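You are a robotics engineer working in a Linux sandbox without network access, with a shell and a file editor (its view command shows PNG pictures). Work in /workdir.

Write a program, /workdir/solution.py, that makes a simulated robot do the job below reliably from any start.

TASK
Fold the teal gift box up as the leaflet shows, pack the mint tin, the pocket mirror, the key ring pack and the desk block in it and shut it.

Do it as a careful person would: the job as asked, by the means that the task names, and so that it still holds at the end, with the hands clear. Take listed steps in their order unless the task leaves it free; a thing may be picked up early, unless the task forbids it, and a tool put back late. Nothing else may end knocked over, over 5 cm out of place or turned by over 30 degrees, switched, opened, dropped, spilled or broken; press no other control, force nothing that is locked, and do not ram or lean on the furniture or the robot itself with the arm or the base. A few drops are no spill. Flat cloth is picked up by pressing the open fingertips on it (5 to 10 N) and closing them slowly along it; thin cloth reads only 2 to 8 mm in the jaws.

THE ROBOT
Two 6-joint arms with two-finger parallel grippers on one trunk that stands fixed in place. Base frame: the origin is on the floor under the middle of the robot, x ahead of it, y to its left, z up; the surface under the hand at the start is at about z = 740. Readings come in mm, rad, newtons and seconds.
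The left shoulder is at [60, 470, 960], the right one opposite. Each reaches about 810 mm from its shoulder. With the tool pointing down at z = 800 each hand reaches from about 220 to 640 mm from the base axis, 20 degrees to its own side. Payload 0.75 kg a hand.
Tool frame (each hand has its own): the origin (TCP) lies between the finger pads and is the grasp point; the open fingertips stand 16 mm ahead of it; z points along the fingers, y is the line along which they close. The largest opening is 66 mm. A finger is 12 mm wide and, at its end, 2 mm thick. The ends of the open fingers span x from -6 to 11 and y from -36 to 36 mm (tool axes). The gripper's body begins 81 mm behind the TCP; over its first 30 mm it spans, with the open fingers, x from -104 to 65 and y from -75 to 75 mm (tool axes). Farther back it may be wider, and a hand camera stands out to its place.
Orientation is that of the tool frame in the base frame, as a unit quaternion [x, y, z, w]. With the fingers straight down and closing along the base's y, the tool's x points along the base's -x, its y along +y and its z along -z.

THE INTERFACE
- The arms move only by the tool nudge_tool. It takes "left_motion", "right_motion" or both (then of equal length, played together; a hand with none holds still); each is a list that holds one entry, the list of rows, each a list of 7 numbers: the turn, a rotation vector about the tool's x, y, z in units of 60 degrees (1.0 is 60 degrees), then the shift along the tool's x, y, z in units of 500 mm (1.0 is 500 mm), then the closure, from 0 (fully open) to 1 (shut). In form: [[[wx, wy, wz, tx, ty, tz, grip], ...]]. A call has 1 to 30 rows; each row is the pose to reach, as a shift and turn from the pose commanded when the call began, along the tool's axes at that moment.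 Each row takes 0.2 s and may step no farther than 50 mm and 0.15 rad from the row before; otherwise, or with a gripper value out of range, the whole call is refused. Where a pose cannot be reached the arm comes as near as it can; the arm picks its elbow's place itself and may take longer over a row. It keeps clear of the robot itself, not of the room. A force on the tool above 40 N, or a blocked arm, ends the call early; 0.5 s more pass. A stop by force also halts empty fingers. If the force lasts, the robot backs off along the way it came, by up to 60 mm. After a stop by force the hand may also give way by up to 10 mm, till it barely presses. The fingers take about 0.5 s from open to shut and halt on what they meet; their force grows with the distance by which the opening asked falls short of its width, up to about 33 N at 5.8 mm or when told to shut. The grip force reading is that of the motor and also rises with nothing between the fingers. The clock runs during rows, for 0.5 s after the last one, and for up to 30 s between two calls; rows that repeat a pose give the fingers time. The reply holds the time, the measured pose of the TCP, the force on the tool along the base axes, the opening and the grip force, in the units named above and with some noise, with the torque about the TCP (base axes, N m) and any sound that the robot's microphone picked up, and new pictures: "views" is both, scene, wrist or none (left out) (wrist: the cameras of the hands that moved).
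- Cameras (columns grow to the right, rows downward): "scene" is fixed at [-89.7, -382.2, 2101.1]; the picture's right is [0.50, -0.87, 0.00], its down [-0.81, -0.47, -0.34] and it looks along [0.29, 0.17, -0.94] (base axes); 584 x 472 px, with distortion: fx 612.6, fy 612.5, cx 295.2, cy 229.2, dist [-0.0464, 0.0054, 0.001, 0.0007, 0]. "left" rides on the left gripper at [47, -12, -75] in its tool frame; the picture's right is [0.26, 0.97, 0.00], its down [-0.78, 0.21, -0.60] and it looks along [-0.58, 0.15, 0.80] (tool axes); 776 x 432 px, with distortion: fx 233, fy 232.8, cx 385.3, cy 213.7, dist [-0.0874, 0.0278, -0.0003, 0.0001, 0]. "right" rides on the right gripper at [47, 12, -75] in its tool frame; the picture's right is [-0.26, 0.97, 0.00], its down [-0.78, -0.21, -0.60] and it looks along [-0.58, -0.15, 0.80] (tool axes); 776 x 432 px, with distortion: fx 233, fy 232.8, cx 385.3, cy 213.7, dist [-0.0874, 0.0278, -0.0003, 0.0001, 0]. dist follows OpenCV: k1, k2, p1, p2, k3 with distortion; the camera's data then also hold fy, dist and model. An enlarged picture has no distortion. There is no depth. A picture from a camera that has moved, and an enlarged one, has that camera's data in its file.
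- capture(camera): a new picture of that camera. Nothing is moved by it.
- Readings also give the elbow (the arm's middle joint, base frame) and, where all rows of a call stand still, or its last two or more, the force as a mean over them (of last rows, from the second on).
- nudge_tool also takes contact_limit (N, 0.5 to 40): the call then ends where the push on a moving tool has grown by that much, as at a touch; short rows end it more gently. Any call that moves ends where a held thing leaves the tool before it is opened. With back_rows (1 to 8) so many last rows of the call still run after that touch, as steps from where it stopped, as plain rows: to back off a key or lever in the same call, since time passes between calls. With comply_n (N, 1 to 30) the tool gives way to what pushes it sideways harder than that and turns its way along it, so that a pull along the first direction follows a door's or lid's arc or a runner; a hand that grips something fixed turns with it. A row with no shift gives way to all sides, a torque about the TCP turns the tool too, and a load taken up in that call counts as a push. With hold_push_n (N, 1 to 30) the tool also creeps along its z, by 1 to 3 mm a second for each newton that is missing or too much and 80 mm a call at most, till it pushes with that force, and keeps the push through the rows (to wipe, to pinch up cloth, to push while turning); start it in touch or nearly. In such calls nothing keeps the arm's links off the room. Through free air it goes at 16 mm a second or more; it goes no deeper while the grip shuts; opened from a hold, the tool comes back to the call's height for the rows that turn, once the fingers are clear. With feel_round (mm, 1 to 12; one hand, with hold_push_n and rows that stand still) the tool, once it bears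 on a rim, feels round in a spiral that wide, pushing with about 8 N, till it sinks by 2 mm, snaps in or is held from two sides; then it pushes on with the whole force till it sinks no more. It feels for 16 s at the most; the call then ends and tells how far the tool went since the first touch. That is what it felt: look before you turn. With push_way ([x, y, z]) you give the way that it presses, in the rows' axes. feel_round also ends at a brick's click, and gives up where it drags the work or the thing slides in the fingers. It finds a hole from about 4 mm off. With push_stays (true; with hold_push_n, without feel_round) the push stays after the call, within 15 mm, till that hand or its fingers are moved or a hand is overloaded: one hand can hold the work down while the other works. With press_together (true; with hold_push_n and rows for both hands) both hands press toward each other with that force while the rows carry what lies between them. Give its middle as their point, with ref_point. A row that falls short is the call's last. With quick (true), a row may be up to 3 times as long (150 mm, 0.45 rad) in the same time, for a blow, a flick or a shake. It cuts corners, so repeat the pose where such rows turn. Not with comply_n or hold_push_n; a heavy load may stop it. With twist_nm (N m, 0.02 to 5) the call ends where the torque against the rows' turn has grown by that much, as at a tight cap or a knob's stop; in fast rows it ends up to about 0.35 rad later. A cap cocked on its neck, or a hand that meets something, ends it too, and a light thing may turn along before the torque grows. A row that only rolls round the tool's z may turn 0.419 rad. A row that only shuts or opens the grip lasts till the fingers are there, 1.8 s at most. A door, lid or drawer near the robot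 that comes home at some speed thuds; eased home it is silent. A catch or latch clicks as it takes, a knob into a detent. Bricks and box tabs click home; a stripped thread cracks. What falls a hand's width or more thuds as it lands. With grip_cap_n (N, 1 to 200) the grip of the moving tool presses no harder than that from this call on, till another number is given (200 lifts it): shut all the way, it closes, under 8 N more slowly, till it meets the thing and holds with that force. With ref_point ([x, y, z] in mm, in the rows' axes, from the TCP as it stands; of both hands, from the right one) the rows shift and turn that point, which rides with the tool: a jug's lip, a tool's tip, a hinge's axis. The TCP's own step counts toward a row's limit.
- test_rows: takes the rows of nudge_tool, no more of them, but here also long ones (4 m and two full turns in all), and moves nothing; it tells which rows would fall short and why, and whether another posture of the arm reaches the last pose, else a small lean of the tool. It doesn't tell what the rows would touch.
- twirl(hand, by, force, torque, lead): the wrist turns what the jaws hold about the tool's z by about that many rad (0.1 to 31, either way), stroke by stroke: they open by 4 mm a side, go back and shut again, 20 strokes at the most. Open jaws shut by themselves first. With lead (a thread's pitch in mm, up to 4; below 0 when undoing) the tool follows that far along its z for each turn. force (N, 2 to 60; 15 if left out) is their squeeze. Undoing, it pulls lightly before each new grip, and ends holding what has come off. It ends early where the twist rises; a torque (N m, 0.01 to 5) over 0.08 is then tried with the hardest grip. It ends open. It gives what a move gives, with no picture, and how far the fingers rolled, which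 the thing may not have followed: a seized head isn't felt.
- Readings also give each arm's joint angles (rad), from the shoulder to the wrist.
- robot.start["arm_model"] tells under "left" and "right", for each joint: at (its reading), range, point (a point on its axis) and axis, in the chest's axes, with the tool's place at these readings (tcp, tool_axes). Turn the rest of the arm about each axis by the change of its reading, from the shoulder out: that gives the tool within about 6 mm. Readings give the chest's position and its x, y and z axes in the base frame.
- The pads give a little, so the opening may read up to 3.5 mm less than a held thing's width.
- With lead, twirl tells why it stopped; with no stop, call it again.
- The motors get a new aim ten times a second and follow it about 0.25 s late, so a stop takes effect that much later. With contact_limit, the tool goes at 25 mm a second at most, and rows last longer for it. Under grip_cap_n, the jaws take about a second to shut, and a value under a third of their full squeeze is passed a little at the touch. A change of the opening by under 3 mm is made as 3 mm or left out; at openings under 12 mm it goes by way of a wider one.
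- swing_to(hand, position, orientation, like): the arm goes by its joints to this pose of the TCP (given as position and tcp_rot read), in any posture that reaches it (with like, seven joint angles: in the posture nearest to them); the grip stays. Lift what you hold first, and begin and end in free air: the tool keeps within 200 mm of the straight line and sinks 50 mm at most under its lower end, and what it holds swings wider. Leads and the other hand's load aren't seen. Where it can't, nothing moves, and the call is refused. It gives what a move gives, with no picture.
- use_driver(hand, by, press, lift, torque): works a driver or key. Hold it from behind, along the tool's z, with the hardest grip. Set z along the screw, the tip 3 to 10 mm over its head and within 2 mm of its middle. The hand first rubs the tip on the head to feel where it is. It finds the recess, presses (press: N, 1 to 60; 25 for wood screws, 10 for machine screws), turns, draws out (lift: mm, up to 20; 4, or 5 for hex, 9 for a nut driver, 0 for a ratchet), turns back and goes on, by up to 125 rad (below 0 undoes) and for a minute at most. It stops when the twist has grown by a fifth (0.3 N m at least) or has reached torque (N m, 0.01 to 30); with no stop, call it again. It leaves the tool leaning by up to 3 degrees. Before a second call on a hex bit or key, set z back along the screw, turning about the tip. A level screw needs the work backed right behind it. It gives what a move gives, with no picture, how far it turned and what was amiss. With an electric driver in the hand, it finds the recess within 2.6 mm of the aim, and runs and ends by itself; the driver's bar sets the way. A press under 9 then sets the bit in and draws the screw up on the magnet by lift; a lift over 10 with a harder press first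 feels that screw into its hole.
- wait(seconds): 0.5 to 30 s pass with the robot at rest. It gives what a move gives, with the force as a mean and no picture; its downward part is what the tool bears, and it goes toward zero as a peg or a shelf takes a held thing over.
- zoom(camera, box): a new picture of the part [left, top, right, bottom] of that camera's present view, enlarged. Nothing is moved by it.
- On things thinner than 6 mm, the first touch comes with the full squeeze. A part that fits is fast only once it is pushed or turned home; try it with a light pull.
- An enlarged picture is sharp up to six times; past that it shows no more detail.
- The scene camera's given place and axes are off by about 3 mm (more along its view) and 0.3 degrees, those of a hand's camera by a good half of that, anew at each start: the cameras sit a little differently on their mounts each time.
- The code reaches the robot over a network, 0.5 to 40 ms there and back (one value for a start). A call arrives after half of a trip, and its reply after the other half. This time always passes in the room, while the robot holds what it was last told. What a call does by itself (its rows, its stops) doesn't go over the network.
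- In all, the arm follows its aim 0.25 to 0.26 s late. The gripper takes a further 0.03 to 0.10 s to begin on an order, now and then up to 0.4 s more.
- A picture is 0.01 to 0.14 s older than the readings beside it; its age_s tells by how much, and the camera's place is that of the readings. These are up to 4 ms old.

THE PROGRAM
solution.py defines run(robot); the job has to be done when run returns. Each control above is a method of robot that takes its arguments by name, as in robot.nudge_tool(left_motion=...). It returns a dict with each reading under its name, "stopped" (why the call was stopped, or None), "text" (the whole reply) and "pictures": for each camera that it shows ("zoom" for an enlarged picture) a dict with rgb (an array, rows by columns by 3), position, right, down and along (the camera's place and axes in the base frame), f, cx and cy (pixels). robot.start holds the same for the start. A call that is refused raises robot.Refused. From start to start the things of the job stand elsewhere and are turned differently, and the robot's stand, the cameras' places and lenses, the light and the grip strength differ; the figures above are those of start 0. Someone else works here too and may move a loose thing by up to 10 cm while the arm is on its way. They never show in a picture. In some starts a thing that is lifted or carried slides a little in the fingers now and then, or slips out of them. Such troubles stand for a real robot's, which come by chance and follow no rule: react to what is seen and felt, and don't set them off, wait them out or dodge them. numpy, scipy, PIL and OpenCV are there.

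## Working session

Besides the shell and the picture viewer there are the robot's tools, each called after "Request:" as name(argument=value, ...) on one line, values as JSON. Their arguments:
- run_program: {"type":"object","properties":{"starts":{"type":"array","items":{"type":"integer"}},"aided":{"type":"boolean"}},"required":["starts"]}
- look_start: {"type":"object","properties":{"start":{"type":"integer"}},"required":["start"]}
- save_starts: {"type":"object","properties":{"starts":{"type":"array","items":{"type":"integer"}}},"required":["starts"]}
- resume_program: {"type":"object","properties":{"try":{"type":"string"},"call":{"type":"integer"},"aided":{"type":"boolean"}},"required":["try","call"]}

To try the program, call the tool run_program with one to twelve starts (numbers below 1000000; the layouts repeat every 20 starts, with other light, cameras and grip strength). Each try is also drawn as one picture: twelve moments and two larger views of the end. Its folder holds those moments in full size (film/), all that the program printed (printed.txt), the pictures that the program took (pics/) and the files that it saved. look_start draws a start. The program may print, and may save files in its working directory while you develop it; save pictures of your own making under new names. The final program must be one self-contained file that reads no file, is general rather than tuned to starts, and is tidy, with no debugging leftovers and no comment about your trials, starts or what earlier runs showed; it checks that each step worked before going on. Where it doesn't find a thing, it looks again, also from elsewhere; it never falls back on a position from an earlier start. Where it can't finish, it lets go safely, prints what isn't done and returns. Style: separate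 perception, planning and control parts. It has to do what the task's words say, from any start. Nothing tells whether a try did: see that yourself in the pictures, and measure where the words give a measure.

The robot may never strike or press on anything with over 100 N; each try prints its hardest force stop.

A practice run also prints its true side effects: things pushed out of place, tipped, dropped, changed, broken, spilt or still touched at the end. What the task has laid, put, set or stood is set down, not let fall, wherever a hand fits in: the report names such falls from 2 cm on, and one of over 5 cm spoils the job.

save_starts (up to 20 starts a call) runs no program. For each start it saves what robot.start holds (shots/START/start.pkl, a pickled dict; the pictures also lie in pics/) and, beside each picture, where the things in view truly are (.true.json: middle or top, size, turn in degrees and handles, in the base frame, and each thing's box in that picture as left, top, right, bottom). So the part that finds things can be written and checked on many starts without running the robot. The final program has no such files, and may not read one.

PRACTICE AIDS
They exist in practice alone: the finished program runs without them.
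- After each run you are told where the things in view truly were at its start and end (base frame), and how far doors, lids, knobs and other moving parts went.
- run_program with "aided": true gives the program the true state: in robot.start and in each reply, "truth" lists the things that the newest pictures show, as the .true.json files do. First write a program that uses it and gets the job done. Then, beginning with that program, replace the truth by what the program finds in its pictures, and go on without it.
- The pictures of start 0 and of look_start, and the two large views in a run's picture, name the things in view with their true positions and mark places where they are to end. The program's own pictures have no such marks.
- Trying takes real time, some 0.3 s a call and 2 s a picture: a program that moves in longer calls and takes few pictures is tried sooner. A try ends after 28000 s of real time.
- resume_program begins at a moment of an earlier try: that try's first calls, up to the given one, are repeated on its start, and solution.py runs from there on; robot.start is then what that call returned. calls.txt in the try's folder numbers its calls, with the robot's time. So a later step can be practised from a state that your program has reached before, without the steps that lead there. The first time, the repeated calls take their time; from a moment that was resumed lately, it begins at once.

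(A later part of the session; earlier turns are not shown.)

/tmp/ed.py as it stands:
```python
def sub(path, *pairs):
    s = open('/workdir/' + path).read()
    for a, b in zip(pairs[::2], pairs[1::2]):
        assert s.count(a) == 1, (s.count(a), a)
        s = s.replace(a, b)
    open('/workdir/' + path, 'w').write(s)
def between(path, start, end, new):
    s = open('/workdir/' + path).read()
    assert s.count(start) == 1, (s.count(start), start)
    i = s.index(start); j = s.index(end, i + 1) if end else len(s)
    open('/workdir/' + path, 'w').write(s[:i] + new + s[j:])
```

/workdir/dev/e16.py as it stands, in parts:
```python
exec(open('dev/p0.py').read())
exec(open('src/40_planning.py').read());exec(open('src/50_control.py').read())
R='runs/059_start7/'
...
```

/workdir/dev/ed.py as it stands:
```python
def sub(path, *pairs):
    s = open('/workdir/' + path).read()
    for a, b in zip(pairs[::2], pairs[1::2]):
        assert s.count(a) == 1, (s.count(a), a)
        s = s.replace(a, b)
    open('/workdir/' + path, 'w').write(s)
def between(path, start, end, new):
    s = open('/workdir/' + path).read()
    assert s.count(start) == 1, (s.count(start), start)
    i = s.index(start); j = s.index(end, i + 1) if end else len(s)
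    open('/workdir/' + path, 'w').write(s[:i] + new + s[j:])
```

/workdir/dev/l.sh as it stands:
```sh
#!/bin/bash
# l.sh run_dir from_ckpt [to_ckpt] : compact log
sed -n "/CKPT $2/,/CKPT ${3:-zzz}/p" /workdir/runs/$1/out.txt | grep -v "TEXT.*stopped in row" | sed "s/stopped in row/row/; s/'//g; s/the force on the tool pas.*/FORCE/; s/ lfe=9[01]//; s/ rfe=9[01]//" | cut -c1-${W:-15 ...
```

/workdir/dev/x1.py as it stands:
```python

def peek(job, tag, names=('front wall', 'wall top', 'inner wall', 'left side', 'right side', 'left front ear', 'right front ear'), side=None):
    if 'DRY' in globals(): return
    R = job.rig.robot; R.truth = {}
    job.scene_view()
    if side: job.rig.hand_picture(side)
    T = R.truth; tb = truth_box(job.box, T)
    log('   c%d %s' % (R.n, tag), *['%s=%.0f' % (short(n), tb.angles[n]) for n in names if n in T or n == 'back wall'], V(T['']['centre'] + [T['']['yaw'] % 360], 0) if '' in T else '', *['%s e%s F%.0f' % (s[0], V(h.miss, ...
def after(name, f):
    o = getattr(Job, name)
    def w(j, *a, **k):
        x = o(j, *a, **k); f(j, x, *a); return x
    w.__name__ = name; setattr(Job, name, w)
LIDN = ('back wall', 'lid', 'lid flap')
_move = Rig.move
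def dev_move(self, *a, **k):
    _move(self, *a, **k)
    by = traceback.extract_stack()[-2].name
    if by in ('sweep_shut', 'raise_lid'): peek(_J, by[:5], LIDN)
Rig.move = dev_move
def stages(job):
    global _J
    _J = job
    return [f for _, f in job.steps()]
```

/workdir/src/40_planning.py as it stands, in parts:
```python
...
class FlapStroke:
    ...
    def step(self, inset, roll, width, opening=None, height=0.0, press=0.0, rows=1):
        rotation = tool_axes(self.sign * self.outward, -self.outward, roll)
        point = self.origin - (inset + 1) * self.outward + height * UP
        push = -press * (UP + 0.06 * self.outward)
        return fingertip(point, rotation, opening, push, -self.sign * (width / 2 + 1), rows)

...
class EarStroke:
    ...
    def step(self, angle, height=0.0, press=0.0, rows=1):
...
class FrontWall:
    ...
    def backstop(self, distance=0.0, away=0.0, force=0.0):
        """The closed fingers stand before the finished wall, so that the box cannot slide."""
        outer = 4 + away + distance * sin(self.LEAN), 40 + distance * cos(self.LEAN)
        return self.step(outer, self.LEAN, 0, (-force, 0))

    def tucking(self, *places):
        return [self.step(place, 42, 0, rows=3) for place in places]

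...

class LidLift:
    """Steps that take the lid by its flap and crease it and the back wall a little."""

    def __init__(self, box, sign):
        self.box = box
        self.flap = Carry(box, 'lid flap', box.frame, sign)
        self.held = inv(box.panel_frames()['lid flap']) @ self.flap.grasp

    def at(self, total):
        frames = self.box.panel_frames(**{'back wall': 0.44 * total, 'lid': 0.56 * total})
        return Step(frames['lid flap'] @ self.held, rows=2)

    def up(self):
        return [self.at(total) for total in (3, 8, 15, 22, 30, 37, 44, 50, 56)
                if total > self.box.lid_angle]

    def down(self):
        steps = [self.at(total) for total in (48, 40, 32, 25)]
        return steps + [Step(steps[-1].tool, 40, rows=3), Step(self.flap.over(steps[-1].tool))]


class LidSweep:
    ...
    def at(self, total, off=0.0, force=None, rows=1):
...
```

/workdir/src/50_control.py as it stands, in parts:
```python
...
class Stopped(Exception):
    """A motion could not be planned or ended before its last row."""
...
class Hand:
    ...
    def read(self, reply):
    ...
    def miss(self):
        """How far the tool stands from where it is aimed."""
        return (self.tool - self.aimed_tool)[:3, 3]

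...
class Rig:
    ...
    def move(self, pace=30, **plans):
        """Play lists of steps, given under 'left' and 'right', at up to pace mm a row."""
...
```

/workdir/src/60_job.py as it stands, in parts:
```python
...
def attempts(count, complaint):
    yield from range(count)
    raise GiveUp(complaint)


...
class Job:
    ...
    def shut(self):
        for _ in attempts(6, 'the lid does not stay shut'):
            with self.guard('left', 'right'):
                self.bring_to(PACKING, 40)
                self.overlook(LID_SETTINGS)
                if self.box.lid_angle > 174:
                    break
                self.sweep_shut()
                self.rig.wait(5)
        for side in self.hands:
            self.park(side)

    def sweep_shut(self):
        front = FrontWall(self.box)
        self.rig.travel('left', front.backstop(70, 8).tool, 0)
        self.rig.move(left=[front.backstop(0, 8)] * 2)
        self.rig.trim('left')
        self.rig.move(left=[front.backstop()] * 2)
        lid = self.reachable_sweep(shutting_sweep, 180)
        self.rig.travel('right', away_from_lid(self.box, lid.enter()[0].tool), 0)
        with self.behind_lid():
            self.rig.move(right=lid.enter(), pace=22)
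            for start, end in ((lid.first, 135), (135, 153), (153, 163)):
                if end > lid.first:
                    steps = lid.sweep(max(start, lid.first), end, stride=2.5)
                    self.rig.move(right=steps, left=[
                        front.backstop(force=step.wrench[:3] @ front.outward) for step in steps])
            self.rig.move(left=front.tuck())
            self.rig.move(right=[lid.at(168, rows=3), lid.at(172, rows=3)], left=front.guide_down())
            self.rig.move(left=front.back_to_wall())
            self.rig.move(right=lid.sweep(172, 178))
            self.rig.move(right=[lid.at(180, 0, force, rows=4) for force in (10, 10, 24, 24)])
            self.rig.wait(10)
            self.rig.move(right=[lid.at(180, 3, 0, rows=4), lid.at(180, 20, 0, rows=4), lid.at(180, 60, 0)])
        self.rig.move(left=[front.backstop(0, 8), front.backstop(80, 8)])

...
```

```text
truly, at the start (base frame, mm): teal gift box middle [359.0, -234.0, 741.0], turned 151.0 degrees; mint tin middle [393.0, 227.0, 752.0], turned -140.0 degrees; teal gift box inside top [358.0, -235.0, 743.0], turned 151.0 degrees; pocket mirror middle [393.0, 96.0, 752.0], turned -123.0 degrees; key ring pack middle [457.0, 147.0, 752.0], turned -146.0 degrees; desk block middle [330.0, 179.0, 752.0], turned -147.0 degrees; order tray middle [393.0, 162.0, 744.0], turned -143.0 degrees; teal gift box right front ear middle [316.0, -63.0, 741.0], turned to -0.0 degrees (shut 90.0, open 0.0); teal gift box right side middle [253.0, -174.0, 741.0], turned to 0.0 degrees (shut 90.0, open 0.0); teal gift box front wall middle [421.0, -123.0, 741.0], turned to -0.0 degrees (shut 90.0, open 0.0); teal gift box wall top middle [435.0, -98.0, 741.0], turned to -0.0 degrees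 (shut 90.0, open 0.0); teal gift box inner wall middle [449.0, -74.0, 741.0], turned to 0.0 degrees (shut 90.0, open 0.0); teal gift box right back ear middle [192.0, -284.0, 741.0], turned to 0.0 degrees (shut 90.0, open 0.0); teal gift box back wall middle [297.0, -344.0, 741.0], turned to -0.0 degrees (shut 90.0, open 0.0); teal gift box left side middle [465.0, -293.0, 741.0], turned to 0.0 degrees (shut 90.0, open 0.0); teal gift box left front ear middle [528.0, -182.0, 741.0], turned to -0.0 degrees (shut 90.0, open 0.0)
truly, at the end (base frame, mm): teal gift box middle [352.0, -175.0, 741.0], turned -168.0 degrees; mint tin middle [386.0, -110.0, 751.0], turned -165.0 degrees; teal gift box inside top [352.0, -176.0, 743.0], turned -168.0 degrees; pocket mirror middle [390.0, -186.0, 751.0], turned -141.0 degrees; key ring pack middle [309.0, -134.0, 751.0], turned -168.0 degrees; desk block middle [318.0, -207.0, 751.0], turned -168.0 degrees; teal gift box wall top middle [331.0, -78.0, 792.0], turned to 88.1 degrees (shut 90.0, open 0.0); teal gift box front wall middle [330.0, -75.0, 767.0], turned to 89.4 degrees (shut 90.0, open 0.0); teal gift box inner wall middle [332.0, -82.0, 767.0], turned to 91.1 degrees (shut 90.0, open 0.0); teal gift box right side middle [257.0, -195.0, 767.0], turned to 89.2 degrees (shut 90.0, open 0.0); teal gift box left side middle [446.0, -154.0, 767.0], turned to 89.2 degrees (shut 90.0, open 0.0); teal gift box lid middle [373.0, -276.0, 874.0], turned to 53.3 degrees (shut 90.0, open 0.0); teal gift box right lid wing middle [280.0, -276.0, 872.0], turned to 91.6 degrees (shut 90.0, open 0.0); teal gift box left lid wing middle [458.0, -238.0, 872.0], turned to 94.4 degrees (shut 90.0, open 0.0); teal gift box lid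 flap middle [364.0, -230.0, 972.0], turned to 56.8 degrees (shut 90.0, open 0.0); teal gift box right back ear middle [305.0, -285.0, 767.0], turned to 90.2 degrees (shut 90.0, open 0.0)
truly, parts that move: teal gift box right front ear turns from 90 (shut) to 0 (open) degrees: -0 at the start, -54.3 to 138.8 on the way, 89.6 at the end; teal gift box right side turns from 90 (shut) to 0 (open) degrees: 0 at the start, 0 to 152.2 on the way, 89.2 at the end; teal gift box front wall turns from 90 (shut) to 0 (open) degrees: -0 at the start, -0.3 to 92.2 on the way, 89.4 at the end; teal gift box wall top turns from 90 (shut) to 0 (open) degrees: -0 at the start, -0.4 to 92.1 on the way, 88.1 at the end; teal gift box inner wall turns from 90 (shut) to 0 (open) degrees: 0 at the start, 0 to 124.3 on the way, 91.1 at the end; teal gift box right back ear turns from 90 (shut) to 0 (open) degrees: 0 at the start, -54.3 to 172 on the way, 90.2 at the end; teal gift box back wall turns from 90 (shut) to 0 (open) degrees: -0 at the start, -0.7 to 90.8 on the way, 53.3 at the end; teal gift box left side turns from 90 (shut) to 0 (open) degrees: 0 at the start, 0 to 151.9 on the way, 89.2 at the end

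start 19: the program ran to its end; ended at 1878 s after 948 calls; force stops 2, the hardest at 40 N; side effects: none; picture: runs/068_start19/film.png
truly, at the start (base frame, mm): teal gift box middle [384.0, -186.0, 741.0], turned -168.0 degrees; mint tin middle [298.0, 210.0, 752.0], turned -87.0 degrees; teal gift box inside top [384.0, -188.0, 743.0], turned -168.0 degrees; pocket mirror middle [402.0, 130.0, 752.0], turned -70.0 degrees; key ring pack middle [400.0, 212.0, 752.0], turned -93.0 degrees; desk block middle [298.0, 130.0, 752.0], turned -94.0 degrees; order tray middle [350.0, 170.0, 744.0], turned -90.0 degrees; teal gift box front wall middle [358.0, -62.0, 741.0], turned to -0.0 degrees (shut 90.0, open 0.0); teal gift box right side middle [264.0, -211.0, 741.0], turned to 0.0 degrees (shut 90.0, open 0.0); teal gift box right front ear middle [239.0, -86.0, 741.0], turned to -0.0 degrees (shut 90.0, open 0.0); teal gift box wall top middle [352.0, -34.0, 741.0], turned to -0.0 degrees (shut 90.0, open 0.0); teal gift box inner wall middle [347.0, -7.0, 741.0], turned to 0.0 degrees (shut 90.0, open 0.0); teal gift box left side middle [503.0, -161.0, 741.0], turned to 0.0 degrees (shut 90.0, open 0.0); teal gift box left front ear middle [477.0, -37.0, 741.0], turned to -0.0 degrees (shut 90.0, open 0.0); teal gift box back wall middle [409.0, -310.0, 741.0], turned to -0.0 degrees (shut 90.0, open 0.0); teal gift box right back ear middle [290.0, -334.0, 741.0], turned to 0.0 degrees (shut 90.0, open 0.0)
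truly, at the end (base frame, mm): teal gift box middle [353.0, -171.0, 741.0], turned -167.0 degrees; mint tin middle [380.0, -102.0, 751.0], turned -165.0 degrees; teal gift box inside top [353.0, -172.0, 743.0], turned -167.0 degrees; pocket mirror middle [391.0, -175.0, 751.0], turned -87.0 degrees; key ring pack middle [304.0, -125.0, 751.0], turned -167.0 degrees; desk block middle [319.0, -195.0, 751.0], turned -78.0 degrees; teal gift box wall top middle [330.0, -75.0, 792.0], turned to 85.4 degrees (shut 90.0, open 0.0); teal gift box front wall middle [329.0, -72.0, 767.0], turned to 89.4 degrees (shut 90.0, open 0.0); teal gift box inner wall middle [331.0, -79.0, 767.0], turned to 93.7 degrees (shut 90.0, open 0.0); teal gift box right front ear middle [264.0, -91.0, 767.0], turned to 89.6 degrees (shut 90.0, open 0.0); teal gift box right side middle [258.0, -193.0, 767.0], turned to 89.2 degrees (shut 90.0, open 0.0); teal gift box left side middle [447.0, -148.0, 767.0], turned to 89.1 degrees (shut 90.0, open 0.0); teal gift box lid flap middle [366.0, -226.0, 973.0], turned to 56.0 degrees (shut 90.0, open 0.0); teal gift box right lid wing middle [283.0, -274.0, 872.0], turned to 93.4 degrees (shut 90.0, open 0.0); teal gift box left lid wing middle [461.0, -232.0, 872.0], turned to 92.5 degrees (shut 90.0, open 0.0); teal gift box lid middle [376.0, -272.0, 874.0], turned to 53.2 degrees (shut 90.0, open 0.0)
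truly, parts that move: teal gift box front wall turns from 90 (shut) to 0 (open) degrees: -0 at the start, -0.1 to 90.7 on the way, 89.4 at the end; teal gift box right side turns from 90 (shut) to 0 (open) degrees: 0 at the start, 0 to 155 on the way, 89.2 at the end; teal gift box right front ear turns from 90 (shut) to 0 (open) degrees: -0 at the start, -63.4 to 137.3 on the way, 89.6 at the end; teal gift box wall top turns from 90 (shut) to 0 (open) degrees: -0 at the start, -0.2 to 91.3 on the way, 85.4 at the end; teal gift box inner wall turns from 90 (shut) to 0 (open) degrees: 0 at the start, 0 to 122.9 on the way, 93.7 at the end; teal gift box left side turns from 90 (shut) to 0 (open) degrees: 0 at the start, 0 to 152.6 on the way, 89.1 at the end; teal gift box left front ear turns from 90 (shut) to 0 (open) degrees: -0 at the start, -50.6 to 134.8 on the way, 89.6 at the end; teal gift box back wall turns from 90 (shut) to 0 (open) degrees: -0 at the start, -0.4 to 91 on the way, 53.3 at the end

start 35: the program ran to its end; ended at 1917 s after 958 calls; force stops 2, the hardest at 42 N; side effects: none; picture: runs/068_start35/film.png
truly, at the start (base frame, mm): teal gift box middle [377.0, -240.0, 741.0], turned -164.0 degrees; mint tin middle [297.0, 126.0, 752.0], turned -86.0 degrees; teal gift box inside top [378.0, -241.0, 743.0], turned -164.0 degrees; pocket mirror middle [402.0, 48.0, 752.0], turned -69.0 degrees; key ring pack middle [399.0, 130.0, 752.0], turned -92.0 degrees; desk block middle [298.0, 46.0, 752.0], turned -93.0 degrees; order tray middle [349.0, 87.0, 744.0], turned -89.0 degrees; teal gift box right front ear middle [225.0, -151.0, 741.0], turned to -0.0 degrees (shut 90.0, open 0.0); teal gift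 box wall top middle [334.0, -90.0, 741.0], turned to -0.0 degrees (shut 90.0, open 0.0); teal gift box front wall middle [342.0, -118.0, 741.0], turned to -0.0 degrees (shut 90.0, open 0.0); teal gift box inner wall middle [327.0, -64.0, 741.0], turned to 0.0 degrees (shut 90.0, open 0.0); teal gift box right side middle [261.0, -273.0, 741.0], turned to 0.0 degrees (shut 90.0, open 0.0); teal gift box left front ear middle [459.0, -83.0, 741.0], turned to -0.0 degrees (shut 90.0, open 0.0); white printed t-shirt middle [436.0, 366.0, 764.0], its own corners (two of the hem, then the upper outer ends) [[429.0, 395.0, 741.0], [417.0, 373.0, 741.0], [459.0, 316.0, 741.0], [356.0, 382.0, 747.0]], the middle of its top edge [497.0, 366.0, 750.0], 23% lying open; teal gift box left side middle [494.0, -206.0, 741.0], turned to 0.0 degrees (shut 90.0, open 0.0); teal gift box right back ear middle [296.0, -395.0, 741.0], turned to 0.0 degrees (shut 90.0, open 0.0)
truly, at the end (base frame, mm): teal gift box middle [339.0, -179.0, 741.0], turned -171.0 degrees; mint tin middle [368.0, -119.0, 751.0], turned -168.0 degrees; teal gift box inside top [339.0, -181.0, 743.0], turned -171.0 degrees; pocket mirror middle [375.0, -198.0, 751.0], turned -90.0 degrees; key ring pack middle [293.0, -144.0, 751.0], turned -171.0 degrees; desk block middle [306.0, -211.0, 751.0], turned -81.0 degrees; teal gift box wall top middle [322.0, -82.0, 792.0], turned to 88.9 degrees (shut 90.0, open 0.0); teal gift box front wall middle [322.0, -79.0, 767.0], turned to 89.4 degrees (shut 90.0, open 0.0); teal gift box inner wall middle [323.0, -86.0, 767.0], turned to 90.2 degrees (shut 90.0, open 0.0); teal gift box left side middle [434.0, -163.0, 767.0], turned to 89.3 degrees (shut 90.0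, open 0.0); teal gift box right side middle [243.0, -195.0, 767.0], turned to 89.4 degrees (shut 90.0, open 0.0); order tray middle [349.0, 90.0, 744.0], turned -90.0 degrees; teal gift box lid middle [356.0, -284.0, 875.0], turned to 52.6 degrees (shut 90.0, open 0.0); teal gift box left lid wing middle [443.0, -249.0, 873.0], turned to 91.3 degrees (shut 90.0, open 0.0); teal gift box lid flap middle [349.0, -239.0, 974.0], turned to 56.9 degrees (shut 90.0, open 0.0); teal gift box right lid wing middle [262.0, -279.0, 873.0], turned to 90.8 degrees (shut 90.0, open 0.0)
truly, parts that move: teal gift box right front ear turns from 90 (shut) to 0 (open) degrees: -0 at the start, -41.2 to 147.3 on the way, 89.6 at the end; teal gift box wall top turns from 90 (shut) to 0 (open) degrees: -0 at the start, -0.2 to 92.8 on the way, 88.9 at the end; teal gift box front wall turns from 90 (shut) to 0 (open) degrees: -0 at the start, -0.1 to 90.7 on the way, 89.4 at the end; teal gift box inner wall turns from 90 (shut) to 0 (open) degrees: 0 at the start, 0 to 120.8 on the way, 90.2 at the end; teal gift box right side turns from 90 (shut) to 0 (open) degrees: 0 at the start, 0 to 149.5 on the way, 89.4 at the end; teal gift box left front ear turns from 90 (shut) to 0 (open) degrees: -0 at the start, -36.3 to 138.2 on the way, 89.6 at the end; teal gift box left side turns from 90 (shut) to 0 (open) degrees: 0 at the start, 0 to 148.8 on the way, 89.3 at the end; teal gift box right back ear turns from 90 (shut) to 0 (open) degrees: 0 at the start, -41.2 to 170.8 on the way, 89.6 at the end

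start 34: the program ran to its end; ended at 1820 s after 918 calls; force stops 0; side effects: none; picture: runs/068_start34/film.png
truly, at the start (base frame, mm): teal gift box middle [384.0, -36.0, 741.0], turned -177.0 degrees; mint tin middle [348.0, 310.0, 752.0], turned -87.0 degrees; teal gift box inside top [384.0, -38.0, 743.0], turned -177.0 degrees; pocket mirror middle [452.0, 230.0, 752.0], turned -70.0 degrees; key ring pack middle [450.0, 312.0, 752.0], turned -93.0 degrees; desk block middle [348.0, 230.0, 752.0], turned -94.0 degrees; teal gift box right side middle [263.0, -41.0, 741.0], turned to 0.0 degrees (shut 90.0, open 0.0); teal gift box right front ear middle [257.0, 86.0, 741.0], turned to -0.0 degrees (shut 90.0, open 0.0); teal gift box front wall middle [379.0, 91.0, 741.0], turned to -0.0 degrees (shut 90.0, open 0.0); teal gift box wall top middle [377.0, 119.0, 741.0], turned to -0.0 degrees (shut 90.0, open 0.0); teal gift box inner wall middle [376.0, 147.0, 741.0], turned to 0.0 degrees (shut 90.0, open 0.0); teal gift box right back ear middle [269.0, -167.0, 741.0], turned to 0.0 degrees (shut 90.0, open 0.0); teal gift box back wall middle [390.0, -163.0, 741.0], turned to -0.0 degrees (shut 90.0, open 0.0); order tray middle [400.0, 270.0, 744.0], turned -90.0 degrees; teal gift box left side middle [506.0, -30.0, 741.0], turned to 0.0 degrees (shut 90.0, open 0.0); teal gift box left front ear middle [500.0, 97.0, 741.0], turned to -0.0 degrees (shut 90.0, open 0.0)
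truly, at the end (base frame, mm): teal gift box middle [350.0, -172.0, 741.0], turned -171.0 degrees; mint tin middle [379.0, -112.0, 751.0], turned -171.0 degrees; teal gift box inside top [351.0, -174.0, 743.0], turned -171.0 degrees; pocket mirror middle [386.0, -189.0, 751.0], turned -121.0 degrees; key ring pack middle [305.0, -133.0, 751.0], turned -171.0 degrees; desk block middle [315.0, -205.0, 751.0], turned -81.0 degrees; teal gift box wall top middle [335.0, -75.0, 792.0], turned to 85.6 degrees (shut 90.0, open 0.0); teal gift box front wall middle [334.0, -72.0, 767.0], turned to 89.4 degrees (shut 90.0, open 0.0); teal gift box inner wall middle [335.0, -79.0, 767.0], turned to 93.5 degrees (shut 90.0, open 0.0); teal gift box right front ear middle [268.0, -86.0, 767.0], turned to 89.6 degrees (shut 90.0, open 0.0); teal gift box right side middle [255.0, -188.0, 767.0], turned to 89.1 degrees (shut 90.0, open 0.0); teal gift box left side middle [446.0, -157.0, 767.0], turned to 89.1 degrees (shut 90.0, open 0.0); teal gift box lid flap middle [358.0, -221.0, 970.0], turned to 56.8 degrees (shut 90.0, open 0.0); teal gift box right lid wing middle [272.0, -266.0, 870.0], turned to 89.0 degrees (shut 90.0, open 0.0); teal gift box lid middle [366.0, -271.0, 873.0], turned to 54.9 degrees (shut 90.0, open 0.0); teal gift box left lid wing middle [453.0, -237.0, 870.0], turned to 94.4 degrees (shut 90.0, open 0.0)
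truly, parts that move: teal gift box right side turns from 90 (shut) to 0 (open) degrees: 0 at the start, 0 to 150.5 on the way, 89.1 at the end; teal gift box right front ear turns from 90 (shut) to 0 (open) degrees: -0 at the start, -44.3 to 146.6 on the way, 89.6 at the end; teal gift box front wall turns from 90 (shut) to 0 (open) degrees: -0 at the start, -0.1 to 90.7 on the way, 89.4 at the end; teal gift box wall top turns from 90 (shut) to 0 (open) degrees: -0 at the start, -0.2 to 91.4 on the way, 85.6 at the end; teal gift box inner wall turns from 90 (shut) to 0 (open) degrees: 0 at the start, 0 to 123.6 on the way, 93.5 at the end; teal gift box right back ear turns from 90 (shut) to 0 (open) degrees: 0 at the start, -21.4 to 172 on the way, 89.8 at the end; teal gift box back wall turns from 90 (shut) to 0 (open) degrees: -0 at the start, -1.5 to 90.9 on the way, 53.7 at the end; teal gift box left side turns from 90 (shut) to 0 (open) degrees: 0 at the start, 0 to 150.2 on the way, 89.1 at the end
```

```bash
cd /workdir; for s in 21 11; do W=130 dev/l.sh 068_start$s pack | head -15; done; grep -n "" runs/068_start11/calls.txt | sed -n '690,700p' | cut -c1-100
```

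```text
CKPT pack call 759 t 1512 wall 4153 cpu 111
t1516 c762 l [329 -125 191] e[0.5 0.8 0.1] z1.3 [195, 503] bw=39 l=18
   c765 sweep bw=39 l=17 lf=69 [329 -126 741 190] l e[0 0 -2] F3 r e[1 -2 -3] F0
   c768 sweep bw=39 l=17 lf=69 [329 -126 741 190] l e[-1 1 -0] F2 r e[1 -2 -3] F-0
   c771 sweep bw=48 l=18 [329 -127 741 190] l e[-1 0 -1] F3 r e[1 -0 -1] F-4
   c774 sweep bw=91 l=42 [329 -130 741 190] l e[-0 -5 3] F1 r e[-1 -3 -2] F-1
   c776 sweep bw=91 l=64 lf=69 [329 -131 741 190] l e[-0 -4 2] F-0 r e[-0 -2 -5] F3
   c778 sweep bw=91 l=72 lf=69 [328 -127 741 190] l e[1 1 -1] F0 r e[-4 -3 -3] F1
   c780 sweep bw=87 l=78 lf=81 [331 -136 741 190] l e[1 1 -0] F3 r e[-3 -2 -3] F1
   c782 sweep bw=91 l=78 lf=79 [332 -136 741 190] l e[2 2 -0] F2 r e[-1 -1 6] F17
   c784 sweep bw=91 l=81 lf=70 [333 -135 741 190] l e[2 1 -1] F2 r e[-0 0 -1] F2
   c786 sweep bw=91 l=84 lf=62 [333 -135 741 190] l e[2 3 -6] F-1 r e[-0 -2 5] F17
   c788 sweep bw=91 l=84 lf=60 [333 -135 741 190] l e[1 4 -7] F1 r e[0 -1 8] F32
   c791 sweep bw=86 l=68 lf=60 [334 -136 741 190] l e[1 1 -6] F1 r e[-2 -1 1] F-3
   c794 sweep bw=53 l=52 [334 -136 741 190] l e[-0 -1 -0] F-2 r e[-3 -0 -4] F1
CKPT pack call 704 t 1424 wall 3894 cpu 95
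t1429 c707 l [331 -126 190] e[2.9 -2.5 -0.1] z0.7 [165, 330] wt=88(92!) iw=92(87!) bw=37 l=9
   c710 sweep bw=36 l=7 lf=70 [328 -124 741 190] l e[-0 1 4] F3 r e[-0 -3 -4] F-0
   c713 sweep bw=36 l=7 lf=70 [328 -126 741 190] l e[-0 0 -2] F2 r e[-0 -3 -4] F-0
   c716 sweep bw=54 l=8 [328 -126 741 190] l e[-0 -0 -2] F1 r e[1 1 -1] F-3
   c719 sweep bw=91 l=44 [330 -128 742 190] l e[-1 -4 1] F-1 r e[1 -2 -2] F-2
   c721 sweep bw=91 l=64 lf=70 [330 -127 741 189] l e[-0 -2 -1] F-0 r e[1 -2 -4] F3
   c723 sweep bw=91 l=72 lf=70 [330 -125 741 190] l e[-0 0 -3] F0 r e[-1 -1 -4] F1
   c725 sweep bw=88 l=79 lf=80 [334 -136 741 190] l e[0 0 -2] F2 r e[-1 -0 -4] F0
   c727 sweep bw=90 l=78 lf=80 [336 -134 741 190] l e[4 3 -2] F3 r e[2 1 7] F17
   c729 sweep bw=90 l=78 lf=78 [337 -133 741 190] l e[1 3 -3] F2 r e[2 2 6] F16
   c731 sweep bw=90 l=84 lf=62 [340 -129 741 191] l e[1 4 -6] F0 r e[4 3 6] F12
   c733 sweep bw=91 l=84 lf=60 [340 -129 741 191] l e[1 5 -8] F3 r e[4 4 9] F26
   c736 sweep bw=85 l=69 lf=58 [340 -132 741 190] l e[1 3 -7] F0 r e[-0 -1 -0] F-2
   c739 sweep bw=52 l=52 [340 -132 741 190] l e[-0 1 0] F-2 r e[1 -0 -0] F-1
690:690 1403.4 s nudge_tool
691:691 1403.4 s capture
692:692 1404.6 s nudge_tool
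693:693 1405.4 s nudge_tool
694:694 1410.2 s nudge_tool
695:695 1411.7 s nudge_tool
696:696 1415.2 s nudge_tool
697:697 1416.7 s nudge_tool
698:698 1417.4 s nudge_tool
699:699 1419.0 s nudge_tool
700:700 1421.5 s nudge_tool
```

```bash
cd /workdir; cat > /tmp/e.py <<'E'
exec(open('dev/ed.py').read())
between('src/40_planning.py','    def tucking(self, *places):','class LidLift:','''    def tucking(self, place, force=0.0):
        return self.step(place, 28, 0, (-force, 0), rows=3)

    def tuck(self, depth):
        """The side of the closed fingers pushes the edge of the lid's flap in over the wall.

        On a level path the flap bears the lid up against the other hand, which keeps the box from sliding.
        """
        return [self.tucking((26, 46)), self.tucking((26, 68)), self.tucking((4, 66), 1),
                self.tucking((-depth, 63), 3), self.tucking((-depth, 63), 3)]

    def guide_down(self, depth):
        return [self.tucking((2 - depth, 62), 3), self.tucking((-9.5, 62), 2)]

    def back_to_wall(self):
        return [self.tucking((14, 68)), self.tucking((14, 42)), self.backstop()]


''')
sub('src/60_job.py',
'''        for _ in attempts(6, 'the lid does not stay shut'):''','''        for attempt in attempts(7, 'the lid does not stay shut'):''',
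"                self.sweep_shut()\n","                self.sweep_shut(min(15 + 3 * attempt, 24))\n",
"    def sweep_shut(self):\n","    def sweep_shut(self, depth):\n",
'''            self.rig.move(left=front.tuck())
            self.rig.move(right=[lid.at(168, rows=3), lid.at(172, rows=3)], left=front.guide_down())
''','''            self.rig.move(left=front.tuck(depth))
            self.rig.move(right=[lid.at(168, rows=3), lid.at(172, rows=3)], left=front.guide_down(depth))
            if self.hands['right'].miss[2] > 3:
                raise Stopped('the flap has landed on the wall')
''')
E
python3 /tmp/e.py; dev/b.sh dev/x1.py; timeout 250 python3 dev/dry.py runs/068_start11/ck_pack.pkl 2>&1 | tail -3; cat dev/dry.py | head -40
```

```text
runs/068_start11/ck_pack.pkl sim 67 ['resumed /workdir/runs/068_start11/ck_pack.pkl\n', 'DONE\n']
# kinematic dry run of solution.py with a toy world.  usage: dry.py START | runs/NNN/ck_x.pkl
import sys,pickle,os,json,traceback,numpy as np
arg=sys.argv[1];ck=None if arg.isdigit() else os.path.abspath(arg);os.makedirs('/tmp/dry',exist_ok=True);os.chdir('/tmp/dry')
g={'DRY':ck};exec(open('/workdir/solution.py').read(),g);s0=arg if not ck else str(int(ck.split('start')[1].split('/')[0])%20)
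start=pickle.load(open(f'/workdir/shots/{s0}/start.pkl','rb'));T={t['name']:t for t in json.load(open(f'/workdir/shots/{s0}/pics/000_scene.true.json'))['things']}
if ck: start['time_s']=1
Job=g['Job'];Sight=g['Sight'];sim=[0]
class R:
    Refused=KeyError
    def __getattr__(s,n):
        def f(**k):
            for key in ('left_motion','right_motion'):
                if key in k: rows=np.array(k[key][0]);assert len(rows)<=30 and np.isfinite(rows).all()
            sim[0]+=k.get('seconds',0)+(len(rows)*.2+.5 if n=='nudge_tool' else 0)
            return {'stopped':None,'text':'','pictures':{},'time_s':sim[0]}
        return f
r=R();r.start=start;held=[None];lo={}
def note(s,r):
    for h in s.hands.values(): h.joints=h.aim;h.reading=h.chain.forward(h.aim);h.width=h.opening if h.opening>0 or not held[0] else held[0]
    return r
g['Rig'].note=note
def after(name,f):
    o=getattr(Job,name)
    def w(j,*a,**k):
        x=o(j,*a,**k);f(j,*a);return x
    w.__name__=name;setattr(Job,name,w)
cur=[None];o_ff=Job.fold_flap
def ff(j,names,*a,**k): cur[0]=names;return o_ff(j,names,*a,**k)
Job.fold_flap=ff
def setf(a): return lambda j,*_:j.box.angles.update({cur[0][-1]:a})
after('pry',setf(30));after('pinch_and_roll',setf(78));after('fold_over',setf(90))
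def up(**k): return lambda j,*_:j.box.angles.update({n.replace('_',' '):v for n,v in k.items()})
after('press_tabs',up(front_wall=90,wall_top=84,inner_wall=95));after('push_back_wall',up(back_wall=47,lid=25));after('sweep_shut',up(back_wall=90,lid=90))
def look(j,side,*s):
    st=[f.name for f in traceback.extract_stack()];A=j.box.angles
    if 'raise_front' in st and 'get_under_front' not in st and 'fold_flap' not in st and 'carry' not in st: A['front wall']=50
    if st[-2]=='lift_lid' and s: A['back wall']=9;A['lid']=12
    if st[-2]=='push_ear': n=list(s[0][0])[0];A[n]+=12
    if st[-3]=='fold_side' and A[cur[0][0]]>85:
        for n in s[1][0]: A[n]=-22
```

```bash
cd /workdir && ls && wc -l src/*.py && cat dev/b.sh dev/x1.py dev/l.sh
```

```text
dev
pics
runs
shots
solution.py
src
start0
    97 src/10_geometry.py
   108 src/20_box.py
   318 src/30_perception.py
   147 src/35_items.py
   576 src/40_planning.py
   313 src/50_control.py
   671 src/60_job.py
  2230 total
#!/bin/bash
cd /workdir; cat src/*.py dev/harness.py "$@" > solution.py

def peek(job, tag, names=('front wall', 'wall top', 'inner wall', 'left side', 'right side', 'left front ear', 'right front ear'), side=None):
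    if 'DRY' in globals(): return
    R = job.rig.robot; R.truth = {}
    job.scene_view()
    if side: job.rig.hand_picture(side)
    T = R.truth; tb = truth_box(job.box, T)
    log('   c%d %s' % (R.n, tag), *['%s=%.0f' % (short(n), tb.angles[n]) for n in names if n in T or n == 'back wall'], V(T['']['centre'] + [T['']['yaw'] % 360], 0) if '' in T else '', *['%s e%s F%.0f' % (s[0], V(h.miss, 0), h.force[2]) for s, h in job.hands.items()])
def after(name, f):
    o = getattr(Job, name)
    def w(j, *a, **k):
        x = o(j, *a, **k); f(j, x, *a); return x
    w.__name__ = name; setattr(Job, name, w)
LIDN = ('back wall', 'lid', 'lid flap')
_move = Rig.move
def dev_move(self, *a, **k):
    _move(self, *a, **k)
    by = traceback.extract_stack()[-2].name
    if by in ('sweep_shut', 'raise_lid'): peek(_J, by[:5], LIDN)
Rig.move = dev_move
def stages(job):
    global _J
    _J = job
    return [f for _, f in job.steps()]
#!/bin/bash
# l.sh run_dir from_ckpt [to_ckpt] : compact log
sed -n "/CKPT $2/,/CKPT ${3:-zzz}/p" /workdir/runs/$1/out.txt | grep -v "TEXT.*stopped in row" | sed "s/stopped in row/row/; s/'//g; s/the force on the tool pas.*/FORCE/; s/ lfe=9[01]//; s/ rfe=9[01]//" | cut -c1-${W:-150}
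```

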